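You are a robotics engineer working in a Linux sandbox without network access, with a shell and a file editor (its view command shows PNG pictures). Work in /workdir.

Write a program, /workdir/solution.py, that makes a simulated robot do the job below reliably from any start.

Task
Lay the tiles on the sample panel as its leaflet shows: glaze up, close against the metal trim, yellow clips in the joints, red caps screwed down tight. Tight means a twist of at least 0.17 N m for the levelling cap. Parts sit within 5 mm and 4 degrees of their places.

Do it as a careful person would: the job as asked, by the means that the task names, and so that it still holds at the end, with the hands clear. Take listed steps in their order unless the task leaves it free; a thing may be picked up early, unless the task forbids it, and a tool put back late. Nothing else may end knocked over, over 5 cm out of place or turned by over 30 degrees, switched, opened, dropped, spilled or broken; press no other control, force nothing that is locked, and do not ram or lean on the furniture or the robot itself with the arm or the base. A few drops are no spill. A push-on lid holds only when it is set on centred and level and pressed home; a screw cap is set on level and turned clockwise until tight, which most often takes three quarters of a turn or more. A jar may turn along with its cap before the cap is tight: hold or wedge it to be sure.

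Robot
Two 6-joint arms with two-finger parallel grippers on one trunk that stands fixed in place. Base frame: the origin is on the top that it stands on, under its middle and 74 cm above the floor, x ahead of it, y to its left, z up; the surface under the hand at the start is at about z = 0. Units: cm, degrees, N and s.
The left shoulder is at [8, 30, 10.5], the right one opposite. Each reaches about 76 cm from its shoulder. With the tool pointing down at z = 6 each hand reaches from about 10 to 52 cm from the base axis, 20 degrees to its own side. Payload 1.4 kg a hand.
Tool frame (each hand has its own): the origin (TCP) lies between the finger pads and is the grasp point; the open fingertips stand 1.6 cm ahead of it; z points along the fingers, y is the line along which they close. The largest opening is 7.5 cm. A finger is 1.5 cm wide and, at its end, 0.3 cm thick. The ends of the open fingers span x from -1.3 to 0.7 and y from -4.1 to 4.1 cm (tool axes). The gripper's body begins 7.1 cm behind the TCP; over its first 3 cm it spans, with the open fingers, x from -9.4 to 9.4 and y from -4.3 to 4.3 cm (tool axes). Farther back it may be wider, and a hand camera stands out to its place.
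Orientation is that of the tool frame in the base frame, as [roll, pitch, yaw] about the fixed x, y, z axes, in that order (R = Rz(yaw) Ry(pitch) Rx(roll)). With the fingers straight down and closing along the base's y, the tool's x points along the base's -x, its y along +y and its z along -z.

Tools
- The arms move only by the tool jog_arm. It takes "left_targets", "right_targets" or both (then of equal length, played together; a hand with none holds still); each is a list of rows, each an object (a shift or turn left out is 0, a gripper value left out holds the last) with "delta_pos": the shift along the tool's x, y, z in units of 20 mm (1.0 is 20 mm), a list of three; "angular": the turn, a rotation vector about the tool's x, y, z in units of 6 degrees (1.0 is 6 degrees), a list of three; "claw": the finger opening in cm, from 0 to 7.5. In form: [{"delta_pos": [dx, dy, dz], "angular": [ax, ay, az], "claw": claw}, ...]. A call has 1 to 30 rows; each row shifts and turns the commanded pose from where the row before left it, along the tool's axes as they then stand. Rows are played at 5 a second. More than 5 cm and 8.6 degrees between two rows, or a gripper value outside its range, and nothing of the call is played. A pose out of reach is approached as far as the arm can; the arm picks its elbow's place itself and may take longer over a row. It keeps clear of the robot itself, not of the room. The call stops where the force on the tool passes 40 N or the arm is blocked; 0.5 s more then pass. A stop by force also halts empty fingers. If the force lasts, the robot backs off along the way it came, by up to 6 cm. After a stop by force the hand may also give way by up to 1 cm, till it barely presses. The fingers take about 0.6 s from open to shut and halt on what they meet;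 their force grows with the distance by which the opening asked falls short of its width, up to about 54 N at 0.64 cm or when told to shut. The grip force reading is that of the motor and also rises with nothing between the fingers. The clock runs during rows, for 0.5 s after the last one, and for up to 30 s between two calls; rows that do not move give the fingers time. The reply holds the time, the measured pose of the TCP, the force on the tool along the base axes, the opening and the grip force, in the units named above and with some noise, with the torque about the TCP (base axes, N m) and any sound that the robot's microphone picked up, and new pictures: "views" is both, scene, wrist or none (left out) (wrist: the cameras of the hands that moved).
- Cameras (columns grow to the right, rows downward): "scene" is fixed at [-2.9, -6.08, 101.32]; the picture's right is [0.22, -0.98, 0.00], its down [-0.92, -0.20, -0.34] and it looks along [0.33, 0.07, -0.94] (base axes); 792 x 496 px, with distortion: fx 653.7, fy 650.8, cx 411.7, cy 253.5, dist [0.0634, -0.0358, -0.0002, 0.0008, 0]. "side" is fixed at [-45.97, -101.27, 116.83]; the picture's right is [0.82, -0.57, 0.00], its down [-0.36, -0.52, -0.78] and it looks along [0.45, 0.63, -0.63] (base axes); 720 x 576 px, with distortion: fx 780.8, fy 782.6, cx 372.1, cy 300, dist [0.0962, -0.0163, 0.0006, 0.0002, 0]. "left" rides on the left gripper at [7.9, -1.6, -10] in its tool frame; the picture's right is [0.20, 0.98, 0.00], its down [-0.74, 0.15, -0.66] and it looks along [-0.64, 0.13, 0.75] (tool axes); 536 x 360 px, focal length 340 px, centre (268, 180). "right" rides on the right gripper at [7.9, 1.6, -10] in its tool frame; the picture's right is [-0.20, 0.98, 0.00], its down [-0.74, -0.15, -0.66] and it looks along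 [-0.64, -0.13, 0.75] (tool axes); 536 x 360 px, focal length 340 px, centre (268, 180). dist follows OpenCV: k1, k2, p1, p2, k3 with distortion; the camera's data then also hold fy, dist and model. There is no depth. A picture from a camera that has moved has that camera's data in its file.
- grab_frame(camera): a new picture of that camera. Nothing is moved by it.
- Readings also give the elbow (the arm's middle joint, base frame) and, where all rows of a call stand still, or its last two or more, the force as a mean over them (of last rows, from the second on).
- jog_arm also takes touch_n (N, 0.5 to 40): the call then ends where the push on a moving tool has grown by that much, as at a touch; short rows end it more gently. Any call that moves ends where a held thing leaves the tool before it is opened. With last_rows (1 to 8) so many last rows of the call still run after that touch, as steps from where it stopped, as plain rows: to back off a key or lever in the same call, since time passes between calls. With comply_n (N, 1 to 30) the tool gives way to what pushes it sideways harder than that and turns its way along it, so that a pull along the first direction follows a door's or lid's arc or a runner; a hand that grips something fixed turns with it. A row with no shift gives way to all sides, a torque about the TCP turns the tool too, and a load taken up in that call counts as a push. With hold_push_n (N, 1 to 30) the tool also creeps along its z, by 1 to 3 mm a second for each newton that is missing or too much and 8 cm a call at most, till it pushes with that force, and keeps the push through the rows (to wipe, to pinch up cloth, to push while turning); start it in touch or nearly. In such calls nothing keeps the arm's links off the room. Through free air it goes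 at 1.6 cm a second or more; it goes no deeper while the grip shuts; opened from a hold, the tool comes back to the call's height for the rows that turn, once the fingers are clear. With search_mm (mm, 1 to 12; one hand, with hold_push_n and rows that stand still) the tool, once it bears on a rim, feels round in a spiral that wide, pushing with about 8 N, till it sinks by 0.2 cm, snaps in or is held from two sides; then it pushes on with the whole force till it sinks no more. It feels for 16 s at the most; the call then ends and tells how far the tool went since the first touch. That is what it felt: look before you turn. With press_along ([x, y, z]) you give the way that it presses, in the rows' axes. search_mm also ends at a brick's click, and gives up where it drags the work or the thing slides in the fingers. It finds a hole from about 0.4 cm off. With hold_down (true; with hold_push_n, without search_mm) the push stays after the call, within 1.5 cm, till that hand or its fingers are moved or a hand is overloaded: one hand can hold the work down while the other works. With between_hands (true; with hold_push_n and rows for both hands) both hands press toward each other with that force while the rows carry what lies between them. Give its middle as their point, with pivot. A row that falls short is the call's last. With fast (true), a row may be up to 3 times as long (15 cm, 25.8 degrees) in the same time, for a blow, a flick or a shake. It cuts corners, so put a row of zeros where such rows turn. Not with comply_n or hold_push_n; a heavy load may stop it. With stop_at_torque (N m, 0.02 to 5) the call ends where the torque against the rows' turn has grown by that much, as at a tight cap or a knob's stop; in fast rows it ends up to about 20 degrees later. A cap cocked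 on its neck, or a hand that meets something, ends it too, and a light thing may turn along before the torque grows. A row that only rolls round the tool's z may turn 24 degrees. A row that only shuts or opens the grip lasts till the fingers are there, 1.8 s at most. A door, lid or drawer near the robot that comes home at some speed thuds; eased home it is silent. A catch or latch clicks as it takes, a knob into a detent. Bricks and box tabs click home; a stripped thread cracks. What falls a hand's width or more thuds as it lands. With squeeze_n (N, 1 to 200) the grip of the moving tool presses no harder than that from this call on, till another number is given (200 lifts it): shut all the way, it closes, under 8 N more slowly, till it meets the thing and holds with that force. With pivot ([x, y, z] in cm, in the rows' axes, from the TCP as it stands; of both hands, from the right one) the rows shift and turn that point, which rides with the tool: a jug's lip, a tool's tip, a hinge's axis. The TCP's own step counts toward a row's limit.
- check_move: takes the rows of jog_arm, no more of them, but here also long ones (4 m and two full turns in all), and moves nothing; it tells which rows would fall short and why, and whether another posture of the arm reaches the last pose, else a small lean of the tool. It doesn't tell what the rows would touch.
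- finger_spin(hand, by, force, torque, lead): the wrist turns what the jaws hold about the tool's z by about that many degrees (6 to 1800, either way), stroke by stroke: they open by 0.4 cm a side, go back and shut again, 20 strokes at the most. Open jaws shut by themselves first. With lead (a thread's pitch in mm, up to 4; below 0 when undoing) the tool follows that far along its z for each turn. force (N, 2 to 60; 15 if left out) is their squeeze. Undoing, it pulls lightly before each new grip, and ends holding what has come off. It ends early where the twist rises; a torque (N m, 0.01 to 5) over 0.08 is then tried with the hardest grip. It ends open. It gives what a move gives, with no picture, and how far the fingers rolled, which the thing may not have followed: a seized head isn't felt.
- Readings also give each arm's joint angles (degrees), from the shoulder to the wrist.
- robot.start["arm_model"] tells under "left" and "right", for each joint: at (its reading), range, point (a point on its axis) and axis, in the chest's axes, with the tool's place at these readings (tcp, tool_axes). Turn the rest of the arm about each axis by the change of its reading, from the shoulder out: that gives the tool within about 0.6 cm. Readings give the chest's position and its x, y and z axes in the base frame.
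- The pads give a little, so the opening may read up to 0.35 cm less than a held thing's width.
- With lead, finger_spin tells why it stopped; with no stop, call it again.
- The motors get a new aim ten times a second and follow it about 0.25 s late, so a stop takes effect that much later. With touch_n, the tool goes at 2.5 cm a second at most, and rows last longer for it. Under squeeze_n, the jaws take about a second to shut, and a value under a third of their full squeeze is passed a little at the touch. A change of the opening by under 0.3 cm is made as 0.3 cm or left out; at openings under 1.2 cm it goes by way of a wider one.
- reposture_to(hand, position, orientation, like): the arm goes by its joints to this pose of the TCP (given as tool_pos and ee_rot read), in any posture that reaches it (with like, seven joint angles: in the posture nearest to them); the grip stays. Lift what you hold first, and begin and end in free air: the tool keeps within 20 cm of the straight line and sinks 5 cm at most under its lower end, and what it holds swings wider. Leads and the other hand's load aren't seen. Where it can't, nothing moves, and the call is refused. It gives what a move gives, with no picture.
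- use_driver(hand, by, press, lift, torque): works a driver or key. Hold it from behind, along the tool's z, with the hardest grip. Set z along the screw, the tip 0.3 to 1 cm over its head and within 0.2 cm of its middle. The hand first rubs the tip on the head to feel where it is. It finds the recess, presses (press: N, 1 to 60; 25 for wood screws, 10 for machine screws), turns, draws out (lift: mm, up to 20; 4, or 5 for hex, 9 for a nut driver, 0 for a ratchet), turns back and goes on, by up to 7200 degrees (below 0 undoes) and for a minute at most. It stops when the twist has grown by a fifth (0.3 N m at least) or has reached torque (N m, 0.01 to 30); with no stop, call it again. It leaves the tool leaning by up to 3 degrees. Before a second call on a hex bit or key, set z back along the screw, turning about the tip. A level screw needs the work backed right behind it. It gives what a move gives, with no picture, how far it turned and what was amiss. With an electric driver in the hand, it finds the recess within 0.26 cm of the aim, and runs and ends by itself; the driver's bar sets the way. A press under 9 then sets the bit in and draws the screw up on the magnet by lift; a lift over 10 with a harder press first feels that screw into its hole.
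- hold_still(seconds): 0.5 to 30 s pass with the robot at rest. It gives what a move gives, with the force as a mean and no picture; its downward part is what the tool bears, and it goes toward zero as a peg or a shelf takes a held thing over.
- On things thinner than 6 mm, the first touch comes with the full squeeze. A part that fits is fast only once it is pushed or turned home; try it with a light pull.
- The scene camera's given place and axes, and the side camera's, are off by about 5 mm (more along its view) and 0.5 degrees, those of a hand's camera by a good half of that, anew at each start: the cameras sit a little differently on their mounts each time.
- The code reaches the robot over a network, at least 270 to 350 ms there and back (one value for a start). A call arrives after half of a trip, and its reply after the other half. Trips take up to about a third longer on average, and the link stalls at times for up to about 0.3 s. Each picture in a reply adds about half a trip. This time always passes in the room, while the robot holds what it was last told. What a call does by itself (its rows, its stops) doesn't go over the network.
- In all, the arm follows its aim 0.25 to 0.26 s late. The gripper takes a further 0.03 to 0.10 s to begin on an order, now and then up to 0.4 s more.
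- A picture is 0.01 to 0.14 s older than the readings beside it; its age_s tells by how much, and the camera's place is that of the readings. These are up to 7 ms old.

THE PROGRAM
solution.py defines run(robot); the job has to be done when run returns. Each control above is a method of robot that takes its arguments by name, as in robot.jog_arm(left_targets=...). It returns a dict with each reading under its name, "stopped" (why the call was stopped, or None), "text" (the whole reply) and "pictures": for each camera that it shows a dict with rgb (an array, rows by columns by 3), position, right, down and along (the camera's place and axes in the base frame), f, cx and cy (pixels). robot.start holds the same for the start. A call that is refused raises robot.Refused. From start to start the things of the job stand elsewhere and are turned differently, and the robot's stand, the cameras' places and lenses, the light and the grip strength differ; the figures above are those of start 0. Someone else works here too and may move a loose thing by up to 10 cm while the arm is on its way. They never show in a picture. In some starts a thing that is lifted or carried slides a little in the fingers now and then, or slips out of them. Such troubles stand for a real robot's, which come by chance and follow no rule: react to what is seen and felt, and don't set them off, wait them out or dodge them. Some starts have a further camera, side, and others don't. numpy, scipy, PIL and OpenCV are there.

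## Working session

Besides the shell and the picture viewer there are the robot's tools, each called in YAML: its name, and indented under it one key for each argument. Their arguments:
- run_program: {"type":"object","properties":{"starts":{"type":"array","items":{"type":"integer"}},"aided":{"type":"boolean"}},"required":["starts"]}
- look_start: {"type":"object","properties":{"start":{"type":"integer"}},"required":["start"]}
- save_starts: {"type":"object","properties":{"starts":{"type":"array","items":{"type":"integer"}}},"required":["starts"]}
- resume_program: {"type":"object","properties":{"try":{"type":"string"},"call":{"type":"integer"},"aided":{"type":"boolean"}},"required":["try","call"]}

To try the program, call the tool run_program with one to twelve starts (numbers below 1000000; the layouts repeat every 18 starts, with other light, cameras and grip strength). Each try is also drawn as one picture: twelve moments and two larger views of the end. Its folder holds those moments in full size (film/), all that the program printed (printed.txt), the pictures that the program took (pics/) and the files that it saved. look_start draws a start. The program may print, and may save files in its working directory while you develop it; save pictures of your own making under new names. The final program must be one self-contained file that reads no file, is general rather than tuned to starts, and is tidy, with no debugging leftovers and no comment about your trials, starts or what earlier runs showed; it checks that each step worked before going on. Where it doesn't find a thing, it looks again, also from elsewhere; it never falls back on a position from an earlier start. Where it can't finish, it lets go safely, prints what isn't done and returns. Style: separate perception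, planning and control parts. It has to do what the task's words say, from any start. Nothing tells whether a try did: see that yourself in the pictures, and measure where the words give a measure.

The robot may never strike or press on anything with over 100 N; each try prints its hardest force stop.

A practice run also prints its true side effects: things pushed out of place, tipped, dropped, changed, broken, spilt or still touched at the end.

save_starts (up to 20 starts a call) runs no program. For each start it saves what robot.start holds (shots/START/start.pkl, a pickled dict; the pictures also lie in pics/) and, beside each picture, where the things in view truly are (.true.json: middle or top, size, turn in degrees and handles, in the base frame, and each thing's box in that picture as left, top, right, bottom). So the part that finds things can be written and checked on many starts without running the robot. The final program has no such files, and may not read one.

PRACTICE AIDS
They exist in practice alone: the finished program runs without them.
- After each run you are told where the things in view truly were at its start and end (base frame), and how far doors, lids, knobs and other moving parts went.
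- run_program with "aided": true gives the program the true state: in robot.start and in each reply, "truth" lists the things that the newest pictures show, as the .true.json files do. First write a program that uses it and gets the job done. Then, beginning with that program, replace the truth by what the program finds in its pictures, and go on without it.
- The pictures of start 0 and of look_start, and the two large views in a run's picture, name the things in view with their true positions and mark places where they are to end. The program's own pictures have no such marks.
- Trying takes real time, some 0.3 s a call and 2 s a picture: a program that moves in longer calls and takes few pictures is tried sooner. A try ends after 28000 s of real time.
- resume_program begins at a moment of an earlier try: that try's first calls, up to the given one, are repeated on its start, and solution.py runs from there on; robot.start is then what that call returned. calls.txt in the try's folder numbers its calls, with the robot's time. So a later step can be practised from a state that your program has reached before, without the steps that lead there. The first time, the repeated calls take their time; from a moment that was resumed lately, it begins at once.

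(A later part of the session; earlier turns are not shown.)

```bash
cd /workdir; cat src/35_finders.py
```

```text
# ======================================================================================
# Perception: finding things without a close guess
# ======================================================================================

def camera_mount(views):
    """Where a hand's camera sits in the tool's frame, from its views of the fingers.
    The views' pose is the camera's nominal place."""
    start = search_edges(views[-1], finger_edges, np.eye(4), step_grid(*[(0.8, 0.08)] * 3, None, None, None), span=2)
    fit = fit_edges(views, finger_edges, np.eye(4), spread(0.25, 0.25 * DEG), start=start,
                    reaches=(5, 4, 3, 2, 2), noise=0.6)
    return inv(fit.pose) @ views[-1].pose if fit.share > 0.6 else None


def search_panel(view, pose, covered):
    """The panel's pose in a hand's view when the guess is centimetres and degrees off. The
    ribs' vanishing point gives their direction, and their pattern the place across them."""
    camera, light = inv(pose) @ view.pose, view.channel("bright")
    rays = view.rays(view.pixel_grid()) @ view.pose[:3, :3]

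    def on_ribs():
        ways = rays @ camera[:3, :3].T
        spots = camera[:3, 3] + ways * (RIB_TOP - camera[2, 3]) / np.minimum(ways[..., 2:], -1e-3)
        return ((spots[..., :2] > (-17.2, -33)) & (spots[..., :2] < (-1, 2))).all(2) & (view.free > 0) & ~covered

    smooth = cv2.GaussianBlur(light, (0, 0), 1)
    across, down = cv2.Sobel(smooth, cv2.CV_32F, 1, 0) / 8, cv2.Sobel(smooth, cv2.CV_32F, 0, 1) / 8
    xx, xy, yy = (cv2.GaussianBlur(image, (0, 0), 2.5) for image in (across * across, across * down, down * down))
    lined = on_ribs() & (np.hypot(xx - yy, 2 * xy) > np.maximum(1e-4, 0.8 * (xx + yy)))
    if lined.sum() < 1500:
        return None
    slant = 0.5 * np.arctan2(2 * xy, xx - yy)[lined]
    planes = unit(np.cross(rays[lined], np.c_[-np.sin(slant), np.cos(slant), 0 * slant]))
    direction = camera[0, :3]
    for width in (0.1, 0.07, 0.04, 0.02, 0.02, 0.01, 0.01):
        weights = 1 / (1 + (planes @ direction / width) ** 2) ** 2
        least = np.linalg.eigh((planes * weights[:, None]).T @ planes)[1][:, 0]
        direction = least * np.sign(least @ direction)
    pivot = apply(camera, 12.7 * EZ)
    camera = turn_about(pivot, turn_onto(camera[:3, :3] @ direction, EX)) @ camera

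    def bearing_bin(y, depth):
        return np.clip((np.arctan2(y, depth) + 1.6) * 1000, 0, 3199).astype(int)

    ribbed = on_ribs()
    ways = rays[ribbed] @ camera[:3, :3].T
    bins = bearing_bin(ways[:, 1], -ways[:, 2])
    counts = gaussian_filter1d(np.bincount(bins, minlength=3200).astype(float), 1.5)
    profile = gaussian_filter1d(np.bincount(bins, light[ribbed], 3200), 1.5) / np.maximum(counts, 1e-6)
    lines = np.r_[RIBS, np.add.outer(LANES, (-0.7, 0, 0.7)).ravel()] + np.array([0, -0.5, 0.5])[:, None] * RIB_PITCH
    shifts = step_grid(None, (3.2, 0.08), (1.6, 0.12), None, None, None)[:, :3]
    choices = []
    for roll in np.arange(-7, 7.1, 0.5) * DEG:
        turned = turn_about(pivot, rotation(roll * EX)) @ camera
        eyes = (turned[:3, 3] + shifts)[:, None, None]
        bins = np.clip(bearing_bin(lines - eyes[..., 1], eyes[..., 2] - RIB_TOP) - round(roll * 1000), 0, 3199)
        seen, rises = (counts[bins] > 3).all(1), profile[bins[:, :1]] - profile[bins[:, 1:]]
        score = ((np.clip(rises.min(1), -0.1, 0.1) * seen)[:, :len(RIBS)].sum(1)
                 - (np.clip(np.abs(rises).sum(1), 0, 0.1) * seen)[:, len(RIBS):].sum(1))
        choices.append((score.max(), shifted(turned, shifts[score.argmax()])))
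    return view.pose @ inv(max(choices, key=lambda choice: choice[0])[1])


def slide_scores(view, pose, slides, blockers):
    """How well the ribs' ends and the rims across the ribs show with the panel slid along its ribs."""
    light, eye, score = view.channel("bright"), view.pose[:3, 3], np.zeros(len(slides))
    for end, inward in zip(RIB_ENDS, (0.25, -0.25)):
        inside_out, beside = end + np.array([inward, -inward]), np.array([0, -0.5, 0.5]) * RIB_PITCH
        points = np.stack(np.broadcast_arrays(inside_out[:, None, None], RIBS + beside[:, None], RIB_TOP), -1)
        pixels = view.project(apply(pose, points + slides[:, None, None, None, None] * EX))
        values = sample(light, pixels)
        ridges = np.clip((values[:, :, :1] - values[:, :, 1:]).min(2), 0, 0.1)
        shown = (sample(view.free, pixels) > 0.99).all((1, 2)) & ~hidden(eye, apply(pose, points[0, 0]), blockers)
        score += 10 * ((ridges[:, 0] - ridges[:, 1]) * shown).sum(1)
    rims = apply(pose, CROSS_RIMS[~hidden(eye, apply(pose, CROSS_RIMS + (-0.02, 0, 0.02)), blockers)])
    if len(rims):
        normals = edge_axes(view, rims, pose[:3, 1])[2]
        pixels = view.project(rims + slides[:, None, None] * pose[:3, 0])
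        first, second = pixels + 1.3 * normals, pixels - 1.3 * normals
        shown = sample(view.free, first) * sample(view.free, second) > 0.99
        score += 4 * (np.minimum(np.abs(sample(light, first) - sample(light, second)), 0.12) * shown).sum(1)
    return gaussian_filter1d(score, 1.5)


def resting_turns(kind):
    """The ways in which a clip or a cap may stand, lean or lie."""
    headings = np.arange(0, 360, 15) * DEG
    leans = [rotation(22 * DEG * np.array([np.cos(a), np.sin(a), 0])) for a in headings[::3]]
    if kind is CAP:
        return ([np.eye(3), rotation(np.pi * EX)] + leans
                + [rotation(a * EZ) @ rotation(tilt * DEG * EX) for a in headings for tilt in (60, 102)])
    return ([rotation(a * EZ) @ lean for a in headings[:12] for lean in [np.eye(3)] + leans]
            + [rotation(a * EZ) @ rotation(lying * DEG) for a in headings for lying in (100 * EX, 113 * EY)])


def resting_pose(kind, turn, middle, level):
    """The pose with that turn whose middle is over a point and whose lowest point is at a level."""
    return make_pose(np.r_[(middle - turn @ kind.middle)[:2], level - (kind.corners @ turn[2]).min()], turn)


def colour_mask(view, kind):
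    mask = (view.channel(kind.colour) * view.free > 0.5).astype(np.uint8)
    return cv2.morphologyEx(mask, cv2.MORPH_CLOSE, np.ones((3, 3), np.uint8)) > 0


def silhouette(view, kind, pose, margin=0):
    return view.cover([apply(pose, piece) for piece in kind.pieces], margin) & (view.free > 0)


def overlap(first, second):
    return (first & second).sum() / max((first | second).sum(), 1)


def centre_of(mask):
    moments = cv2.moments(mask.astype(np.uint8), True)
    return np.array([moments["m10"], moments["m01"]]) / max(moments["m00"], 1) + 0.5


def blobs(view, mask, height):
    """The mask's patches as (a pixel of it, its place at that height, the area that it covers there)."""
    count, labels, stats, centres = cv2.connectedComponentsWithStats(mask.astype(np.uint8))
    for label in np.flatnonzero(stats[:, cv2.CC_STAT_AREA] >= 30):
        if label:
            place = view.on_level(centres[label] + 0.5, height)
            depth = (place - view.pose[:3, 3]) @ view.pose[:3, 2]
            slant = depth / norm(place - view.pose[:3, 3])
            area = stats[label, cv2.CC_STAT_AREA] * (depth / view.focal[0]) ** 2 * slant
            yield labels == label, place, area


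def fit_blob(view, kind, patch, level, blockers):
    """The pose in which a clip or a cap best explains a patch of its colour, and how well."""
    height = level + kind.middle[2]
    middle = view.on_level(centre_of(patch), height)
    piece = view.around(middle, 4.2)
    if piece is None:
        return None, 0.0
    left, top = np.round(view.centre - piece.centre).astype(int)
    patch = patch[top:, left:][:piece.free.shape[0], :piece.free.shape[1]]
    guesses = []
    for turn in resting_turns(kind):
        pose = resting_pose(kind, turn, middle, level)
        for _ in range(2):
            shape = silhouette(piece, kind, pose)
            if shape.any():
                pose = shifted(pose, middle - piece.on_level(centre_of(shape), height))
        guesses.append((overlap(silhouette(piece, kind, pose), patch), pose))
    guesses.sort(key=lambda guess: -guess[0])
    fits = [fit_part(piece, kind, pose, spread((1, 1, 0.6), 15 * DEG), blockers, reach=9) for _, pose in guesses[:6]]
    scores = [overlap(silhouette(piece, kind, fit.pose), patch) + 0.3 * fit.share for fit in fits]
    return fits[int(np.argmax(scores))], max(scores) / 1.3


class TopView:
    """A level plane of the bench as the scene camera sees it, drawn from straight above."""

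    STEP, SIZE, MIDDLE = 0.25, 560, np.array([30.0, 5.0])

    def __init__(self, view, height):
        cells = np.moveaxis(np.indices((self.SIZE, self.SIZE)), 0, -1)
        self.places = self.MIDDLE + (cells - (self.SIZE - 1) / 2) * self.STEP
        self.pixels = view.project(np.dstack([self.places, np.full(cells.shape[:2], height)]))
        self.height = height

    def mean(self, image, size, offset=(0, 0)):
        """At each cell, the mean over a rectangle that lies at an offset from it."""
        rows, columns = np.maximum(1, np.round(np.array(size) / self.STEP)).astype(int) | 1
        return np.roll(cv2.blur(image, (columns, rows)), -np.round(np.array(offset) / self.STEP).astype(int), (0, 1))

    def best(self, images, score, yaws):
        """For each cell the best score over the yaws, and that yaw. score takes the images,
        turned so that a thing with the yaw lies along their axes."""
        flat = [sample(image, self.pixels) for image in images]
        middle, size = ((self.SIZE - 1) / 2,) * 2, (self.SIZE,) * 2
        scores = []
        for yaw in yaws:
            turn = cv2.getRotationMatrix2D(middle, -yaw / DEG, 1)
            turned = score(*(cv2.warpAffine(image, turn, size) for image in flat))
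            scores.append(cv2.warpAffine(turned, turn, size, flags=cv2.INTER_LINEAR | cv2.WARP_INVERSE_MAP))
        return np.max(scores, 0), np.asarray(yaws)[np.argmax(scores, 0)]

    def sides(self, image, free, size, limits):
        """For a rectangle at each cell, how much the image rises inward across each of its four sides."""
        rises = []
        for axis in (0, 1):
            rise = np.clip(np.roll(image, 2, axis) - np.roll(image, -2, axis), -limits[1], limits[1])
            rise *= np.roll(free, 2, axis) * np.roll(free, -2, axis) > 0.99
            length = np.roll((0, 0.9 * size[1 - axis]), axis)
            for sign in (1, -1):
                offset = np.roll((sign * size[axis] / 2, 0), axis)
                rises.append(self.mean(np.clip(sign * rise, *limits), length, offset))
        return np.array(rises)

    def pose_at(self, score, yaws, level):
        cell = np.unravel_index(score.argmax(), score.shape)
        return flat_pose(np.r_[self.places[cell], level], yaws[cell]), score[cell]


def find_panel(view):
    """The panel's pose in the scene picture: a grey, ribbed rectangle on the wooden board."""
    top, size = TopView(view, SLAB_TOP), (PANEL_HIGH - PANEL_LOW)[:2]

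    def score(grey, light, free):
        slopes = [np.minimum(np.abs(np.roll(light, 1, axis) - light), 0.08) * (free > 0.99) for axis in (0, 1)]
        return top.sides(grey, free, size, (-0.1, 0.3)).mean(0) + 6 * top.mean(slopes[1] - slopes[0], size - 2)

    images = view.log[..., 2] - view.log[..., 0], view.channel("bright"), view.free
    middle, quality = top.pose_at(*top.best(images, score, np.arange(-40, 40.1, 1.25) * DEG), 0.0)
    return middle @ make_pose(-PANEL_MIDDLE * (1, 1, 0)), quality


def find_tiles(view, kind, allowed):
    """Poses of this colour's tiles in the scene picture, best first. allowed tells where to look."""
    top = TopView(view, RACK_TOP + TILE[2])
    tint = view.channel("green")

    def score(colour, green, free):
        rises = top.sides(colour, free, TILE, (-0.1, 0.35))
        inside = top.mean(green, 0.7 * TILE[:2])
        return (rises.min(0) + rises.mean(0)) / 2 * ((inside > 0.12) == (kind is GREEN))

    scores, yaws = top.best((view.channel(kind.colour), tint, view.free), score, np.arange(-90, 90, 3) * DEG)
    scores *= allowed(top.places)
    while True:
        pose, quality = top.pose_at(scores, yaws, RACK_TOP)
        if quality < 0.17:
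            return
        yield pose, quality
        scores *= (np.abs((top.places - pose[:2, 3]) @ pose[:2, :2]) > (4, 11)).any(2)
```

```bash
cd /workdir; cat src/40_state.py
```

```text
# ======================================================================================
# Perception: what is known of the arms and the bench
# ======================================================================================

class Setback(Exception):
    """A step did not work; it may be tried again after a new look."""


class Calibration:
    """A Kalman filter over the panel's place and over what each arm's readings miss: for each
    joint an offset and a give under the hand's weight, a shift of the arm's base, a misfit of the
    hand on the wrist, and a small drift of the tool that fades as it travels. Its frame is the
    scene camera's base frame."""

    OFFSETS, GIVES, BASE, WRIST, DRIFT = slice(0, 6), slice(6, 12), slice(12, 15), slice(15, 21), slice(21, 27)
    ARM = {"left": np.arange(27), "right": np.arange(27, 54)}
    PANEL = np.arange(54, 57)
    GIVE = np.array([0, 0.01, 0.02, 0.075, 0.08, 0.05]) * DEG
    DRIFT_SPREAD = np.r_[[0.1] * 3, [0.25 * DEG] * 3]
    HAND_MASS_AT, USUAL_LEVERS = (-3, 0, -10), np.array([0, 35, 24, 0, 0, 0])

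    def __init__(self, start):
        self.chains = {hand: Chain(start, hand) for hand in HANDS}
        arm = np.r_[np.zeros(6), self.GIVE, np.zeros(15)]
        doubt = np.r_[np.array([0.7, 0.6, 0.6, 2.5, 2, 2]) * DEG, 0.3 * self.GIVE + 0.01 * DEG, 1.3, 1.3, 0.3,
                      [0.15] * 3, [0.3 * DEG] * 3, self.DRIFT_SPREAD]
        self.state = np.r_[arm, arm, np.zeros(3)]
        self.covariance = np.diag(np.r_[doubt, doubt, np.zeros(3)] ** 2)
        self.last_seen_from = {hand: np.eye(4) for hand in HANDS}

    def panel(self, state=None):
        x, y, yaw = (self.state if state is None else state)[self.PANEL]
        return flat_pose((x, y, 0), yaw)

    def place_panel(self, pose):
        self.state[self.PANEL] = pose[0, 3], pose[1, 3], yaw_of(pose)
        self.covariance[self.PANEL] = self.covariance[:, self.PANEL] = 0
        self.doubt_panel(0.4, 1.2 * DEG)

    def doubt_panel(self, shift, turn):
        """Allows for the panel having slid, and having turned about its middle."""
        swing = turn * np.r_[np.cross(EZ, -self.panel()[:3, :3] @ PANEL_MIDDLE)[:2], 1]
        self.covariance[np.ix_(self.PANEL, self.PANEL)] += np.diag([shift ** 2, shift ** 2, 0]) + np.outer(swing, swing)

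    def bends(self, hand, angles, state=None):
        """By how much the joints truly stand off these readings."""
        arm = (self.state if state is None else state)[self.ARM[hand]]
        pose, points, axes = self.chains[hand].forward(angles)
        levers = self.chains[hand].jacobian(make_pose(apply(pose, self.HAND_MASS_AT)), points, axes)[2]
        return arm[self.OFFSETS] - arm[self.GIVES] * (levers + self.USUAL_LEVERS)

    def tool(self, hand, angles, reading=None, state=None):
        """The tool's true pose at these joint readings; its own reading is finer than theirs."""
        arm, chain = (self.state if state is None else state)[self.ARM[hand]], self.chains[hand]
        pose = chain.forward(angles + self.bends(hand, angles, state))[0]
        if reading is not None:
            pose = pose @ inv(chain.forward(angles)[0]) @ reading
        return shifted(nudged(pose @ nudged(np.eye(4), arm[self.WRIST]), arm[self.DRIFT]), arm[self.BASE])

    def angles_for(self, hand, tool, seed=None):
        """The joint readings at which the tool is truly at this pose, limits aside, or None."""
        arm = self.state[self.ARM[hand]]
        flange = nudged(shifted(tool, -arm[self.BASE]), -arm[self.DRIFT]) @ inv(nudged(np.eye(4), arm[self.WRIST]))
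        true = self.chains[hand].inverse(flange, seed)
        return None if true is None else true - self.bends(hand, true - self.bends(hand, true))

    def arrive(self, hand, reading):
        """Lets the drift fade for the way that the tool has come since its last look."""
        way = step_between(self.last_seen_from[hand], reading)
        kept = 0.95 * np.exp(-norm(way[:3]) / 20 - norm(way[3:]) / (70 * DEG))
        drift = self.ARM[hand][self.DRIFT]
        self.state[drift] *= kept
        self.covariance[drift] *= kept
        self.covariance[:, drift] *= kept
        self.covariance[drift, drift] += (1 - kept ** 2) * self.DRIFT_SPREAD ** 2
        self.last_seen_from[hand] = reading

    def slopes(self, hand, angles):
        """How the panel's pose, as seen from the hand, changes with each part of the state."""
        tool, panel = self.tool(hand, angles), self.panel()
        slopes = np.zeros((6, len(self.state)))
        for i in np.r_[self.ARM[hand], self.PANEL]:
            state = self.state.copy()
            state[i] += 1e-5
            slopes[:, i] = step_between(panel, tool @ inv(self.tool(hand, angles, None, state)) @ self.panel(state)) / 1e-5
        return slopes

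    def expected_spread(self, slopes):
        return slopes @ self.covariance @ slopes.T

    def surprise(self, slopes, seen):
        step = step_between(self.panel(), seen)
        return step @ np.linalg.solve(self.expected_spread(slopes), step)

    def absorb(self, hand, angles, slopes, fit):
        """Takes in a fit of the panel that was made with the expected spread as its prior."""
        expected, tool = self.expected_spread(slopes), self.tool(hand, angles)
        gain = self.covariance @ slopes.T @ inv(expected)
        for _ in range(3):
            self.state += gain @ step_between(tool @ inv(self.tool(hand, angles)) @ self.panel(), fit.pose)
        self.covariance -= gain @ (expected - fit.covariance) @ gain.T
        self.covariance = (self.covariance + self.covariance.T) / 2


class Part:
    """A tile, clip or cap. It is sure once a hand's camera has measured its pose."""

    def __init__(self, kind, pose, sure=False):
        self.kind, self.pose, self.sure = kind, pose, sure
        self.slot, self.held = None, False

    @property
    def middle(self):
        return apply(self.pose, self.kind.middle)

    @property
    def loose(self):
        return self.slot is None and not self.held


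class Bench:
    """Where the board, the panel and the parts are."""

    def __init__(self, calibration):
        self.calibration, self.board, self.parts = calibration, np.eye(4), []

    @property
    def panel(self):
        return self.calibration.panel()

    def loose(self, kind):
        return [part for part in self.parts if part.kind is kind and part.loose]

    def carry_along(self, former_panel):
        """Moves what lies on the panel with it, after the panel's pose has changed."""
        for part in self.parts:
            if part.slot is not None:
                part.pose = self.panel @ inv(former_panel) @ part.pose

    def in_work_area(self, places):
        local = (np.asarray(places)[..., :2] - self.board[:2, 3]) @ self.board[:2, :2]
        return ((local > BOARD[0][:2] - (26, 6)) & (local < BOARD[1][:2] + (5, 6))).all(-1)

    def levels_at(self, point):
        """The heights of the level faces that a part here may stand on, the likeliest first."""
        def within(pose, low, high, margin):
            local = apply(inv(pose), point)[:2]
            return (local > low[:2] - margin).all() and (local < high[:2] + margin).all()

        if within(self.panel, PANEL_LOW, PANEL_HIGH, 0):
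            return [RIB_TOP, SLAB_TOP, TILE_TOP]
        if any(within(self.board, *rack, 1) for rack in RACKS):
            return [RACK_TOP, BOARD_TOP]
        return [BOARD_TOP] if within(self.board, *BOARD, 0) else [0.0]

    def blockers(self, but=None, panel=None):
        """The boxes that may hide something from a camera, if need be with the panel at another pose."""
        move = np.eye(4) if panel is None else panel @ inv(self.panel)
        boxes = [(move @ self.panel, *size) for size in (*TRIMS, (PANEL_LOW + 0.15, PANEL_HIGH - 0.15))]
        for part in self.parts:
            if part is not but and (part.sure or part.kind.shape == "tile"):
                pose = part.pose if part.held else move @ part.pose
                boxes += [(pose, low - 0.04, high + 0.04) for low, high in part.kind.boxes]
        return boxes

    def note(self, kind, pose, sure):
        """Enters a loose part, in place of one of its kind that was thought to be about there."""
        middle = apply(pose, kind.middle)
        near = [part for part in self.loose(kind) if norm((part.middle - middle)[:2]) < 2.2]
        if not near:
            self.parts.append(Part(kind, pose, sure))
            return self.parts[-1]
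        part = min(near, key=lambda part: norm(part.middle - middle))
        if sure or not part.sure or norm((part.middle - middle)[:2]) > 1.5:
            part.pose, part.sure = pose, sure
        return part


class Eyes:
    """Takes pictures and keeps the calibration and the bench up to date with them."""

    HELD_SPREAD = {"tile": spread((0.5, 0.1, 0.12), np.array([2, 3, 1.2]) * DEG),
                   "clip": spread((0.3, 0.15, 0.15), np.array([1, 1.5, 1.5]) * DEG),
                   "cap": spread((0.4, 0.12, 0.2), np.array([2.5, 5, 1]) * DEG)}

    def __init__(self, link, bench):
        self.link, self.bench, self.calibration = link, bench, bench.calibration
        pictures = link.robot.start["pictures"]
        self.given_mounts = {hand: inv(link.tools[hand]) @ View(pictures[hand]).pose for hand in HANDS}
        self.mounts, self.finger_views = dict(self.given_mounts), {hand: [] for hand in HANDS}

    def learn_mount(self, arm, picture):
        view = View(picture, arm.opening)
        view.pose = self.given_mounts[arm.hand]
        self.finger_views[arm.hand].append(view)
        mount = camera_mount(self.finger_views[arm.hand])
        if mount is not None:
            self.mounts[arm.hand] = mount

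    def look(self, arm, learn_mount=False):
        """A hand's view, posed on the bench. Measures the part in the hand and the panel on the way."""
        picture = self.link.picture(arm.hand)
        if learn_mount:
            self.learn_mount(arm, picture)
        view = View(picture, arm.opening)
        view.pose = self.mounts[arm.hand]
        view.mask_gripper(np.eye(4))
        if arm.load is not None:
            self.measure_load(arm, view)
        self.calibration.arrive(arm.hand, arm.reading)
        view.pose = arm.tool @ self.mounts[arm.hand]
        view.shows_panel = self.measure_panel(arm, view)
        if arm.load is not None:
            arm.load.pose = view.pose @ inv(self.mounts[arm.hand]) @ arm.in_hand
        return view

    def measure_load(self, arm, view):
        kind = arm.load.kind
        edges, doubt = part_edges(kind), self.HELD_SPREAD[kind.shape]
        fit = fit_part(view, kind, arm.in_hand, doubt, reach=8)
        if fit.share < 0.85 or kind.shape == "tile":
            steps = step_grid((2.4, 0.2), None, (0.8, 0.2), None, (16 * DEG, 2 * DEG), None)
            start = search_edges(view, edges, arm.in_hand, steps)
            other = fit_part(view, kind, start, doubt, reach=6)
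            fit = other if other.agreed > fit.agreed + 3 else fit
        if fit.share < 0.5 or fit.agreed < 15:
            raise Setback(f"the {kind.name} is not seen in the hand")
        arm.in_hand = fit.pose
        view.load_fit = fit

    def measure_panel(self, arm, view):
        """Fits the panel if enough of it shows, and corrects the calibration and the view's pose."""
        calibration, former = self.calibration, self.bench.panel
        if arm.load is not None:
            arm.load.pose = arm.tool @ arm.in_hand
        points = apply(former, np.vstack([edge[0] for edge in panel_edges(view, former)]))
        shown = (view.shows(points) & ~hidden(view.pose[:3, 3], points, self.bench.blockers())).sum()
        if shown < 30:
            return False
        slopes = calibration.slopes(arm.hand, arm.angles)
        expected = calibration.expected_spread(slopes)
        wide = expected + spread(1.0, 1.5 * DEG)

        def fit_from(start, doubt):
            return fit_edges([view], panel_edges, former, doubt, self.bench.blockers(panel=start), start)

        def merit(fit):
            return 3 * fit.agreed - 2 * fit.looked - 2 * min(calibration.surprise(slopes, fit.pose), 35)

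        fits = [fit_from(former, expected)]
        if fits[0].share < 0.9 and shown >= 70:
            steps = step_grid((1.2, 0.3), (1.6, 0.08), None, None, None, None)
            fits.append(fit_from(search_edges(view, panel_edges, former, steps, self.bench.blockers(), span=2), wide))
        if max(fit.share for fit in fits) < 0.8 and shown >= 70:
            parts = [apply(part.pose, piece) for part in self.bench.parts if not part.loose for piece in part.kind.pieces]
            start = search_panel(view, former, view.cover(parts, 4))
            fits += [] if start is None else [fit_from(start, wide)]
        best, slides, along_ribs = max(fits, key=merit), np.arange(-3.5, 3.5, 0.04), former[:3, 0]
        offsets = slides + (best.pose - former)[:3, 3] @ along_ribs
        scores = slide_scores(view, best.pose, slides, self.bench.blockers(panel=best.pose))
        slide = slides[np.argmax(scores - np.minimum(offsets ** 2 / (along_ribs @ expected[:3, :3] @ along_ribs), 16))]
        if abs(slide) > 0.25:
            best = fit_from(best.pose @ make_pose(slide * EX), wide)
        view.panel_fit = best
        if best.share < (0.65 if best.agreed > 80 else 0.8) or best.agreed < (25 if best is fits[0] else 60):
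            return False
        if calibration.surprise(slopes, best.pose) > 30:
            calibration.doubt_panel(1.0, 3 * DEG)
        calibration.absorb(arm.hand, arm.angles, slopes, fit_from(best.pose, calibration.expected_spread(slopes)))
        self.bench.carry_along(former)
        view.pose = arm.tool @ self.mounts[arm.hand]
        return True

    def shown_share(self, view, part, pose=None):
        """How much of a part's outline lies in the free part of the view."""
        pose = part.pose if pose is None else pose
        points = apply(pose, np.vstack([edge[0] for edge in part_edges(part.kind)(view, pose)]))
        return (view.shows(points) & ~hidden(view.pose[:3, 3], points, self.bench.blockers(part))).mean()

    def settled(self, view, kind, fit, blockers):
        """The fit with the part flat on the face under it, if that suits the picture as well."""
        level = min(self.bench.levels_at(fit.pose[:3, 3]), key=lambda level: abs(level - fit.pose[2, 3]))
        if tilt_of(fit.pose) > 9 * DEG or abs(level - fit.pose[2, 3]) > 0.7:
            return fit
        flat = flat_pose(view.on_level(view.project(fit.pose[:3, 3]), level), yaw_of(fit.pose))
        doubt = spread((0.5, 0.5, 0.03 if view.shows_panel else 0.1), np.array([0.3, 0.3, 5]) * DEG)
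        other = fit_part(view, kind, flat, doubt, blockers, reach=4)
        return other if other.agreed >= 0.85 * fit.agreed else fit

    def measure(self, view, part, within=0.0):
        """Measures a part that is about where it is thought to be, give or take so much."""
        blockers = self.bench.blockers(part)
        edges, start = part_edges(part.kind, blockers), part.pose
        if within:
            turn = (6 * DEG, 1.5 * DEG) if part.kind is not CAP else None
            start = search_edges(view, edges, start, step_grid((within, 0.15), (within, 0.15), None, None, None, turn), blockers)
        fit = fit_part(view, part.kind, start, spread((0.5, 0.5, 0.3), np.array([3, 3, 5]) * DEG), blockers)
        fit = view.part_fit = self.settled(view, part.kind, fit, blockers)
        if fit.share < 0.6 or fit.agreed < 25:
            return False
        part.pose, part.sure = fit.pose, True
        return True

    def locate(self, view, part, within):
        """Measures a tile or clip that lies flat on the panel, up to so far along the panel's x and y
        from where it is thought to be. Gives the deviations that remain along these axes."""
        blockers, panel = self.bench.blockers(part), self.bench.panel
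        edges, axes = part_edges(part.kind, blockers), np.kron(np.eye(2), panel[:3, :3])
        steps = step_grid((within[0], 0.12), (within[1], 0.12), None, None, None, (6 * DEG, 1.5 * DEG)) @ axes.T
        doubt = spread((0.02 + 0.7 * within[0], 0.02 + 0.7 * within[1], 0.02), np.array([0.1, 0.1, 5]) * DEG)
        fits = [fit_part(view, part.kind, start, axes @ doubt @ axes.T, blockers, reach=5)
                for start in (part.pose, search_edges(view, edges, part.pose, steps, blockers))]
        fit = view.part_fit = max(fits, key=lambda fit: fit.agreed)
        if fit.share < 0.55 or fit.agreed < 12:
            return np.full(2, np.inf)
        part.pose = flat_pose(np.r_[fit.pose[:2, 3], part.pose[2, 3]], yaw_of(fit.pose))
        return np.sqrt(np.diag(axes.T @ fit.covariance @ axes)[:2])

    def unexplained(self, view, kind, margin):
        """The kind's colour in the view, without the parts that are laid or held."""
        mask = colour_mask(view, kind)
        for part in self.bench.parts:
            if part.kind is kind and not part.loose:
                mask &= ~silhouette(view, kind, part.pose, margin)
        return mask

    def detect(self, view):
        """Measures each loose clip and cap that a hand's view shows whole."""
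        for kind in (CLIP, CAP):
            for patch, place, area in blobs(view, self.unexplained(view, kind, 6), 2.0):
                if not (1.5 < area < 25 and norm(place - view.pose[:3, 3]) < 27 and self.bench.in_work_area(place)):
                    continue
                near = min(self.bench.loose(kind), key=lambda part: norm(part.middle - place), default=None)
                near = near if near is not None and norm((near.middle - place)[:2]) < 3 else Part(kind, np.eye(4))
                blockers = self.bench.blockers(near)
                fit, quality = fit_blob(view, kind, patch, self.bench.levels_at(place)[0], blockers)
                if quality > 0.78 and self.shown_share(view, near, fit.pose) > 0.85:
                    self.bench.note(kind, self.settled(view, kind, fit, blockers).pose, True)

    def scene(self, picture, arms):
        view = View(picture)
        for arm in arms:
            view.free[view.cover(arm.hulls())] = 0
        return view

    def find_panel(self, view):
        pose, quality = find_panel(view)
        if quality < 0.2:
            raise Setback("the panel is not seen")
        former = self.bench.panel
        self.calibration.place_panel(pose)
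        self.bench.carry_along(former)

    def find_loose_parts(self, view):
        """Makes the list of loose parts agree with the scene picture."""
        bench, found = self.bench, []
        for kind in KINDS:
            missing = (3 if kind.shape == "tile" else 4) - sum(p.kind is kind and not p.loose for p in bench.parts)
            if kind.shape == "tile":
                def allowed(places):
                    inside = bench.in_work_area(places)
                    for part in bench.parts:
                        if part.kind is kind and part.slot is not None:
                            inside &= (np.abs((places - part.pose[:2, 3]) @ part.pose[:2, :2]) > (3, 9)).any(2)
                    return inside

                places = [(pose[:3, 3], yaw_of(pose)) for pose, _ in itertools.islice(find_tiles(view, kind, allowed), missing)]
                height = RACK_TOP
            else:
                patches = [(place, area) for _, place, area in blobs(view, self.unexplained(view, kind, 4), 1.5)
                           if 2.2 < area < 30 and bench.in_work_area(place)]
                patches.sort(key=lambda patch: norm(patch[0] - apply(bench.board, PANEL_MIDDLE - 12 * EX)))
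                places, height = [(place, 0.0) for place, _ in patches[:missing + 1]], 1.5 - kind.middle[2]
            for place, yaw in places:
                level, eye = bench.levels_at(place)[0], view.pose[:3, 3]
                place = place + (level - height) * (place - eye) / (place - eye)[2]
                found.append(bench.note(kind, flat_pose(np.r_[place[:2], level], yaw), False))
        bench.parts = [part for part in bench.parts if part in found or not part.loose]
```

```bash
cd /workdir; cat src/50_planning.py src/60_control.py
```

```text
# ======================================================================================
# Planning
# ======================================================================================

def tool_pose(tip, heading, lean=0.0):
    """The tool with its fingertips at a point, its camera looking along the heading, and its
    fingers leaning that way from straight down."""
    turn = rotation(heading * EZ) @ rotation(-lean * EY) @ np.diag([-1.0, 1, -1])
    return make_pose(tip - FINGERTIP * turn[:, 2], turn)


def backed(tool, distance):
    return shifted(tool, -distance * tool[:3, 2])


def wire(corners, spacing):
    """Points along the edges of a box, or of a piece given as two sections of four corners."""
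    pairs = [(i, i + 4) for i in range(4)] + [(i + k, (i + 1) % 4 + k) for i in range(4) for k in (0, 4)]
    return np.vstack([corners] + [along(corners[i], corners[j], int(norm(corners[i] - corners[j]) / spacing))[0]
                                  for i, j in pairs])


def box_wire(low, high, spacing):
    return wire(box(low, high)[[0, 1, 3, 2, 4, 5, 7, 6]], spacing)


@functools.lru_cache(maxsize=None)
def gripper_points(opening):
    fingers = [wire(piece, 0.5 if piece[:, 2].max() > -2 else 1.0) for piece in finger_pieces(opening)]
    points = np.vstack(fingers + [box_wire(*PALM, 1.5), box_wire(*CAMERA_BODY, 1.8)])
    return np.unique(points.round(2), axis=0)


def part_points(kind):
    return kind.corners if kind is CAP else np.vstack([box_wire(*size, 0.6) for size in kind.boxes])


class Obstacles:
    """Upright prisms, each a rectangle grown by a radius. Fingertips may come close to the
    top of those that parts lie on."""

    TALL, NEAR = 99.0, 0.3

    def __init__(self, bench, but=()):
        self.rows = []
        self.add_box(bench.board, (-200, -200, 0), (200, 200, 0), self.NEAR)
        for size in (BOARD, *RACKS):
            self.add_box(bench.board, *size, self.NEAR)
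        self.add_box(bench.panel, PANEL_LOW, np.r_[PANEL_HIGH[:2], RIB_TOP], self.NEAR)
        for trim in TRIMS:
            self.add_box(bench.panel, *trim)
        for start, top in ((3.3, 1.5), (4.4, 4), (6.2, 8), (8.8, 13), (11.8, 26)):
            self.add_box(bench.board, (start, -60, 0), (40, 30, top))
        self.add_post((0, 0), 5.0, 3.0)
        self.add_post((0, 0), 3.8, self.TALL)
        for chain in bench.calibration.chains.values():
            self.add_box(make_pose(chain.base * (1, 1, 0)), (-6, -11, 0), (4.5, 11, 2.2))
        for part in bench.parts:
            if part.held or part in but:
                continue
            if part.kind.shape != "tile" and not part.sure:
                self.add_post(part.middle, 2.8, part.pose[2, 3] + 4.6)
            elif part.kind is CAP and tilt_of(part.pose) < 35 * DEG:
                for radius, height in ((SKIRT_RADIUS, 1.0), (NECK_RADIUS + 0.1, CAP_HEIGHT)):
                    self.add_post(apply(part.pose, 0.8 * height * EZ), radius, apply(part.pose, ring(radius, height))[:, 2].max())
            else:
                for size in part.kind.boxes:
                    self.add_box(part.pose, *size)
        self.rows = np.array(self.rows, np.float32)

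    def add_post(self, centre, radius, top):
        self.rows.append((centre[0], centre[1], 1, 0, 0, 0, radius, top, 0))

    def add_box(self, pose, low, high, allowance=0.0):
        corners = apply(pose, box(low, high))
        centre, size, angle = cv2.minAreaRect(corners[:, :2].astype(np.float32))
        self.rows.append((*centre, np.cos(angle * DEG), np.sin(angle * DEG), size[0] / 2, size[1] / 2, 0,
                          corners[:, 2].max(), allowance))

    def gaps(self, points):
        """How far each point is beside each prism, and how far above it."""
        x, y, cosine, sine, half_x, half_y, radius, top, _ = self.rows.T
        points = points.astype(np.float32)
        dx, dy = points[:, :1] - x, points[:, 1:2] - y
        beside = np.hypot(np.maximum(np.abs(dx * cosine + dy * sine) - half_x, 0),
                          np.maximum(np.abs(dy * cosine - dx * sine) - half_y, 0)) - radius
        return beside, points[:, 2:] - top

    def clearance(self, points):
        beside, above = self.gaps(points)
        return np.maximum(np.where(beside > 0, beside, -9), above + self.rows[:, 8]).min()

    def lift(self, points, side, height):
        """How much higher the points must be to pass with these margins over all that is not tall."""
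        beside, above = self.gaps(points)
        return max(0.0, ((height - above) * (beside < side) * (self.rows[:, 7] < self.TALL)).max())


class Grip:
    """A way to hold a part: the tool's pose in the part's frame, and the part's width between the pads."""

    def __init__(self, height, heading, lean, width, cost=0.0):
        self.pose = tool_pose((height + BLADE * abs(np.sin(lean * DEG))) * EZ, heading * DEG, lean * DEG)
        self.width, self.cost = width, cost + (lean / 14) ** 2
        self.opening = min(width + (2.8 if width < 2 else 2.2), WIDEST)


GRIPS = {"tile": [Grip(0.15, 90, lean, TILE[0]) for lean in (0, 8, 16, 24, 32, -12)],
         "clip": [Grip(2.0, heading, lean, width, cost) for lean in (0, 10, 20, 30, -12, -24)
                  for heading, width, cost in ((90, STEM[0], 0), (0, STEM[1], 5))],
         "cap": [Grip(1.6, 0, lean, 2 * NECK_RADIUS) for lean in (0, 12, 24, -15)]}
SYMMETRIES = {shape: [flat_pose((0, 0, 0), yaw * DEG) for yaw in range(0, 360, step)]
              for shape, step in (("tile", 180), ("clip", 180), ("cap", 20))}
SKEWS = {"tile": [[(0, 0, 0)]],
         "clip": [[(0, 0, 0)], list(itertools.product((0, -15, 15), (0,), (0, -18, 18))),
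                  list(itertools.product((0, -25, 25), (0,), (0, -30, 30)))],
         "cap": [[(0, 0, 0)], [(-15, 0, 0), (15, 0, 0)]]}


class Planner:
    """Chooses hands, grips, viewpoints and paths."""

    CLEAR, HOVER, UNREACHABLE = 0.3, 3.5, 30.0
    PARKED = np.array([62, -28, 108, 62, 90, 0]) * DEG

    def __init__(self, bench):
        self.bench, self.calibration, self.chains = bench, bench.calibration, bench.calibration.chains

    def parked(self, hand):
        return self.PARKED * (SIDE[hand] * np.sign(self.chains[hand].axes[0, 2]), 1, 1, 1, 1, 1)

    def posture(self, hand, tool, seed=None):
        """The joint readings for a true pose of the tool, or None if it is beyond the joints' limits."""
        chain = self.chains[hand]
        if seed is None and (norm(tool[:2, 3] - chain.base[:2]) > 68 or abs(chain.seed(tool)[5]) > 135 * DEG):
            return None
        angles = self.calibration.angles_for(hand, tool, seed)
        return angles if angles is not None and chain.slack(angles) >= 0 else None

    def room(self, hand, angles, points):
        """How far points of the tool stay from the arm's own column and upper arm."""
        tool, joints, _ = self.chains[hand].forward(angles)
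        points, gaps = apply(tool, points), []
        for first, second in ((joints[0] * (1, 1, 0), joints[1]), (joints[1], joints[2])):
            share = np.clip((points - first) @ (second - first) / norm(second - first) ** 2, 0, 1)
            gaps.append(norm(points - first - np.outer(share, second - first), axis=1).min())
        return min(gaps) - 5.3

    def strain(self, hand, angles):
        """A cost that grows near the joints' limits and with the wrist turned far."""
        return max(0.0, 1 - self.chains[hand].slack(angles) / (12 * DEG)) ** 2 * 2 + 0.15 * angles[5] ** 2

    def reach_cost(self, hand, tools, opening, obstacles):
        """What it costs to pass through these tool poses; None if one is out of reach or not clear."""
        angles, cost = None, 0.0
        for tool in tools:
            angles = self.posture(hand, tool, angles)
            if angles is None or self.room(hand, angles, gripper_points(round(opening, 1))) < 0:
                return None
            cost = max(cost, self.strain(hand, angles))
        clearance = min(obstacles.clearance(apply(tool, gripper_points(round(opening, 1)))) for tool in tools)
        return cost + 3 * max(0.0, 0.45 - clearance) if clearance >= self.CLEAR else None

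    def take(self, hand, part, grip, obstacles):
        """The cost of taking a part with this grip, and the tool's pose in the part's frame. A light
        part may be taken askew, since the pads turn it square as they shut."""
        options = []
        for skews in SKEWS[part.kind.shape]:
            for symmetry, skew in itertools.product(SYMMETRIES[part.kind.shape], skews):
                relative = symmetry @ grip.pose @ turn_about(0.7 * EZ, rotation(np.array(skew) * DEG))
                tool = part.pose @ relative
                if tool[2, 2] < -0.7:
                    cost = self.reach_cost(hand, (tool, backed(tool, self.HOVER)), grip.opening, obstacles)
                    if cost is not None:
                        options.append((cost + (norm(skew) / 14) ** 2, relative))
            if options or grip.width == STEM[1]:
                break
        return min(options, key=lambda option: option[0], default=None)

    def lay(self, hand, slot, grip_pose, width, obstacles):
        """The cost of laying a part that is held so, and the pose in which it is set down."""
        shape, options = slot.kind.shape, []
        for short in {"tile": (1.2, 1.6, 2.0), "clip": (2.6,), "cap": (0.0,)}[shape]:
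            for symmetry in SYMMETRIES[shape]:
                pose = self.bench.panel @ shifted(slot.pose, (-short, -0.7 * (shape == "tile"), 0)) @ symmetry
                tool = pose @ grip_pose
                tools = [tool, shifted(tool, (3.6 if shape == "cap" else 2.0) * EZ)]
                if shape == "clip":
                    tools.append(shifted(tool, short * self.bench.panel[:3, 0]))
                cost = self.reach_cost(hand, tools, width + 0.7, obstacles)
                if cost is not None:
                    options.append((cost + short, pose))
            if options:
                break
        return min(options, key=lambda option: option[0], default=None)

    def takes(self, part, grips):
        obstacles = Obstacles(self.bench, [part])
        options = {(hand, grip): self.take(hand, part, grip, obstacles) for hand in HANDS for grip in grips}
        return {key: option for key, option in options.items() if option is not None}

    def lays(self, slot, but):
        stems = [part for part in self.bench.parts if slot.kind is CAP and part.kind is CLIP]
        obstacles = Obstacles(self.bench, but + stems)
        options = {(hand, grip): self.lay(hand, slot, grip.pose, grip.width, obstacles)
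                   for hand in HANDS for grip in GRIPS[slot.kind.shape]}
        return {key: option for key, option in options.items() if option is not None}

    def route(self, takes, lays):
        """The cheapest (cost, hand, grip, tool's pose at the part) that serves both to take and to lay."""
        options = [(cost + lays[hand, grip][0] + grip.cost, hand, grip, relative)
                   for (hand, grip), (cost, relative) in takes.items() if (hand, grip) in lays]
        return min(options, key=lambda option: option[0], default=(self.UNREACHABLE, None, None, None))

    def choose(self, slots):
        """The part for the first of these slots, so that the others can be served too, and its route."""
        parts = self.bench.loose(slots[0].kind)
        takes = [self.takes(part, GRIPS[part.kind.shape]) for part in parts]
        routes = [[self.route(take, lays) for take in takes] for lays in (self.lays(slot, parts) for slot in slots[:len(parts)])]
        order = min(itertools.permutations(range(len(parts)), len(routes)),
                    key=lambda order: sum(row[i][0] for row, i in zip(routes, order)) + 0.05 * routes[0][order[0]][0])
        return (parts[order[0]], *routes[0][order[0]][1:])

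    def viewpoints(self, hand, target, heading=None, lean=15 * DEG, distance=7.5, opening=WIDEST):
        """Tool poses from which the hand's camera sees a point, with their costs, the best first."""
        obstacles, options = Obstacles(self.bench), []
        for own_heading, own_lean in itertools.product(np.arange(-180, 180, 15) * DEG, np.array([-15, 0, 15, 30]) * DEG):
            tool = tool_pose(np.zeros(3), own_heading, own_lean)
            tool[:3, 3] = target - tool[:3, :3] @ (-1.5, 0, distance)
            angles = self.posture(hand, tool)
            body = gripper_points(opening)
            if angles is not None and min(obstacles.clearance(apply(tool, body)), self.room(hand, angles, body)) > 1.0:
                aside = 0 if heading is None else 2 * (1 - np.cos(own_heading - heading))
                options.append((self.strain(hand, angles) + 2 * aside + 3 * (own_lean - lean) ** 2, tool))
        return sorted(options, key=lambda option: option[0])

    def pusher(self, hand, part, contact, direction, travel, near):
        """The cost and the pose, near a given one, in which the shut fingers touch a part to push it.
        For a clip the fingertips lead, so that they meet its stem low down and do not tip it."""
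        obstacles, options = Obstacles(self.bench, [part]), []
        slant, height, thickness = (20 * DEG, 0.85, 0.3) if part.kind is CLIP else (0.0, 0.2, 0.38)
        for turn, lean in itertools.product((90, -90), (0, 8, 16, 24, 32, -12)):
            heading = np.arctan2(direction[1], direction[0]) + turn * DEG
            tip = contact + (height + BLADE * abs(np.sin(lean * DEG))) * EZ - thickness * direction
            tool = turn_about(tip, rotation(slant * np.cross(direction, EZ))) @ tool_pose(tip, heading, lean * DEG)
            tools = [shifted(tool, shift) for shift in (2.5 * EZ - 0.6 * direction, -0.6 * direction, travel * direction)]
            cost = self.reach_cost(hand, tools, 0.0, obstacles)
            if cost is not None:
                options.append((cost + (lean / 20) ** 2 + norm(step_between(near, tool)[3:]), tool))
        return min(options, key=lambda option: option[0], default=None)

    def path(self, hand, start, goal, opening, load=None):
        """Three runs of postures: up from the start, across above all things, and down to the goal.
        load holds the points of a carried part in the tool's frame."""
        chain, obstacles = self.chains[hand], Obstacles(self.bench)
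        body = gripper_points(round(opening, 1))
        body = body if load is None else np.vstack([body, load])
        way = step_between(chain.forward(start)[0], chain.forward(goal)[0])
        count = 2 + int(max(norm(way[:3]) / 1.2, np.abs(goal - start).max() / (4 * DEG)))
        line = start + np.linspace(0, 1, count)[:, None] * (goal - start)

        def raised(angles, height, outward=0.0):
            pose = chain.forward(angles)[0]
            shift = height * EZ + outward * unit((pose[:3, 3] - chain.base) * (1, 1, 0))
            return chain.nearest(shifted(pose, shift), angles) if norm(shift) > 0.01 else angles

        def widened(detours, needs):
            slope = 0.5 * np.maximum(np.abs(np.subtract.outer(np.arange(count), np.arange(count))) - 1, 0)
            return (np.where(needs > 0, detours + needs, detours) - slope).max(1)

        across, heights, outwards = line, np.zeros(count), np.zeros(count)
        for _ in range(4):
            lifts = np.array([obstacles.lift(apply(self.calibration.tool(hand, angles), body), 1.2, 1.5) for angles in across])
            pinches = np.array([-self.room(hand, angles, body) for angles in across])
            if max(lifts.max(), pinches.max()) < 0.25:
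                break
            heights, outwards = widened(heights, lifts), widened(outwards, pinches)
            outwards[[0, -1]] = 0
            across = [raised(*detour) for detour in zip(line, heights, outwards)]
        if min(obstacles.clearance(apply(self.calibration.tool(hand, angles), body)) for angles in across) < 0:
            raise Setback("no clear path is found")
        up, down = ([raised(end, height) for height in np.linspace(0, top, 2 + int(top))]
                    for end, top in ((start, heights[0]), (goal, heights[-1])))
        return ([up] if heights[0] > 0.05 else []) + [across] + ([down[::-1]] if heights[-1] > 0.05 else [])


# ======================================================================================
# Control
# ======================================================================================

class Link:
    """The robot and its newest readings."""

    def __init__(self, robot):
        self.robot, self.readings, self.tools = robot, {}, {}
        self.take_in(robot.start)

    def take_in(self, reply):
        self.readings.update(reply)
        for hand in HANDS:
            if f"{hand}_ee_rot" in reply:
                roll, pitch, yaw = np.array(reply[f"{hand}_ee_rot"]) * DEG
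                turn = rotation(yaw * EZ) @ rotation(pitch * EY) @ rotation(roll * EX)
                self.tools[hand] = make_pose(reply[f"{hand}_tool_pos"], turn)

    def call(self, control, **arguments):
        try:
            reply = getattr(self.robot, control)(**arguments)
        except self.robot.Refused as refusal:
            raise Setback(f"{control} is refused: {refusal}") from refusal
        self.take_in(reply)
        return reply

    def picture(self, camera):
        return self.call("grab_frame", camera=camera)["pictures"][camera]


def paced(poses, speed):
    """One pose a row along a run of poses, easing in and out. speed is in cm a row."""
    steps = np.array([step_between(first, second) for first, second in zip(poses, poses[1:])])
    efforts = np.maximum(norm(steps[:, :3], axis=1) / speed, norm(steps[:, 3:], axis=1) / (7.5 * DEG))
    marks = np.r_[0, np.cumsum(efforts + 1e-9)]
    if marks[-1] < 0.5:
        return [poses[-1]]
    strides = np.r_[0.5, np.ones(int(np.ceil(max(0, marks[-1] - 0.9)))), 0.4]
    places = np.interp(np.cumsum(strides) / strides.sum() * marks[-1], marks, np.arange(len(poses)))
    return [between(poses[int(p)], poses[int(p) + 1], p % 1) for p in places[:-1]] + [poses[-1]]


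class Arm:
    """One arm. Its methods take true poses of the tool; the command is kept in the readings' terms."""

    def __init__(self, link, hand, planner):
        self.link, self.hand, self.planner = link, hand, planner
        self.calibration, self.chain = planner.calibration, planner.chains[hand]
        self.command, self.trim = self.reading, np.zeros(6)
        self.load, self.in_hand = None, np.eye(4)

    @property
    def reading(self):
        return self.link.tools[self.hand]

    @property
    def angles(self):
        return np.array(self.link.readings[f"{self.hand}_joint angles"])[self.chain.used] * DEG

    @property
    def opening(self):
        return float(self.link.readings[f"{self.hand}_grip_width"])

    @property
    def tool(self):
        return self.calibration.tool(self.hand, self.angles, self.reading)

    def hulls(self):
        """Rough convex pieces of the whole arm."""
        points, ball = self.chain.forward(self.angles)[1], box((-3.5,) * 3, (3.5,) * 3)
        links = [np.vstack([first + ball, second + ball]) for first, second in zip(points, points[1:])]
        return links + [apply(self.reading, gripper_points(WIDEST))]

    def play(self, commands, claw=None, **options):
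        """Sends the commands, one a row. Gives why the robot stopped, or None."""
        rows = []
        for before, after in zip([self.command] + commands, commands):
            step = step_between(np.eye(4), inv(before) @ after)
            rows.append({"delta_pos": (step[:3] / 2).tolist(), "angular": (step[3:] / (6 * DEG)).tolist()})
        if claw is not None:
            rows[0]["claw"] = float(np.clip(claw, 0, WIDEST))
        for first in range(0, len(rows), 30):
            reply = self.link.call("jog_arm", **{f"{self.hand}_targets": rows[first:first + 30]}, **options)
            self.command = commands[first:first + 30][-1]
            if reply["stopped"]:
                self.command, self.trim = self.reading, np.zeros(6)
                return reply["stopped"]
        return None

    def run(self, commands, claw=None, **options):
        stop = self.play(commands, claw, **options)
        if stop:
            raise Setback(f"the {self.hand} arm stopped: {stop}")

    def command_for(self, tool):
        angles = self.calibration.angles_for(self.hand, tool, self.angles)
        if angles is None or self.chain.slack(angles) < -2.5 * DEG:
            raise Setback(f"a pose is out of the {self.hand} arm's reach")
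        return nudged(self.chain.forward(angles)[0], self.trim)

    def straight(self, tools, speed):
        commands = [self.command]
        for tool in tools:
            commands += paced([commands[-1], self.command_for(tool)], speed)
        return commands[1:]

    def glide(self, *tools, speed=1.0, claw=None, wait=0):
        """Moves in straight lines through the poses."""
        commands = self.straight(tools, speed)
        self.run(commands + commands[-1:] * wait, claw)

    def rise(self, height, aside=np.zeros(3)):
        """Moves aside and then up, leaning the tool if the wrist cannot keep its turn."""
        start = shifted(self.reading, aside)
        top = self.chain.forward(self.chain.nearest(shifted(start, height * EZ), self.angles))[0]
        self.run(paced([self.command, nudged(start, self.trim)], 0.6) + paced([nudged(start, self.trim), nudged(top, self.trim)], 1.0))

    def settle(self, tool, tolerance=0.08, tries=3):
        """Trims the command until the tool stands at a pose in free air."""
        for _ in range(tries):
            error = step_between(self.tool, tool)
            if norm(error[:2]) < tolerance and abs(error[2]) < 1.5 * tolerance and norm(error[3:]) < 0.8 * DEG:
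                return
            self.correct(0.8)
            self.glide(tool)

    def correct(self, gain=1.0):
        """Notes how far the tool trails its command in free air, for the moves that follow."""
        lag = step_between(self.reading, self.command)
        if norm(lag[:3]) > 1.5 or norm(lag[3:]) > 4 * DEG:
            raise Setback(f"the {self.hand} hand is held up")
        self.trim = self.trim + gain * (lag - self.trim)

    def advance(self, tool, direction, least, most):
        """Pushes on to a pose. The arm gives like a spring, so the command leads the tool by at least
        and at most so much. Gives how far the tool stays short."""
        ahead = least
        while True:
            self.glide(shifted(tool, ahead * direction), speed=0.35)
            short = (tool - self.tool)[:3, 3] @ direction
            if short < 0.07 or ahead + short > most - 0.1:
                return short
            ahead = min(most - short, ahead + short + 0.05)

    def relax(self):
        """Takes the command back to where the tool is, so that it presses on nothing."""
        self.run(paced([self.command, self.reading], 1.0))
        self.trim = np.zeros(6)

    def grip(self, opening, **options):
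        self.run([self.command], opening, **options)

    def travel(self, goal, claw=None):
        """Goes over all things to a posture."""
        start = self.chain.inverse(self.command, self.angles)
        load = None if self.load is None else apply(self.in_hand, part_points(self.load.kind))
        runs = self.planner.path(self.hand, self.angles if start is None else start, goal, max(self.opening, claw or 0), load)
        commands = [self.command]
        for postures in runs:
            poses = [commands[-1]] + [self.chain.forward(angles)[0] for angles in postures[1:]]
            commands += paced(poses, 3.0 if len(postures) > 8 else 1.6)
        self.trim = np.zeros(6)
        self.run(commands[1:] + commands[-1:], claw)
        self.correct(0.5)

    def go_to(self, tool, claw=None):
        angles = self.planner.posture(self.hand, tool)
        if angles is None:
            raise Setback(f"a pose is out of the {self.hand} arm's reach")
        self.travel(angles, claw)

    def park(self):
        goal = self.planner.parked(self.hand)
        if np.abs(self.angles - goal).max() > 5 * DEG:
            self.travel(goal)
```

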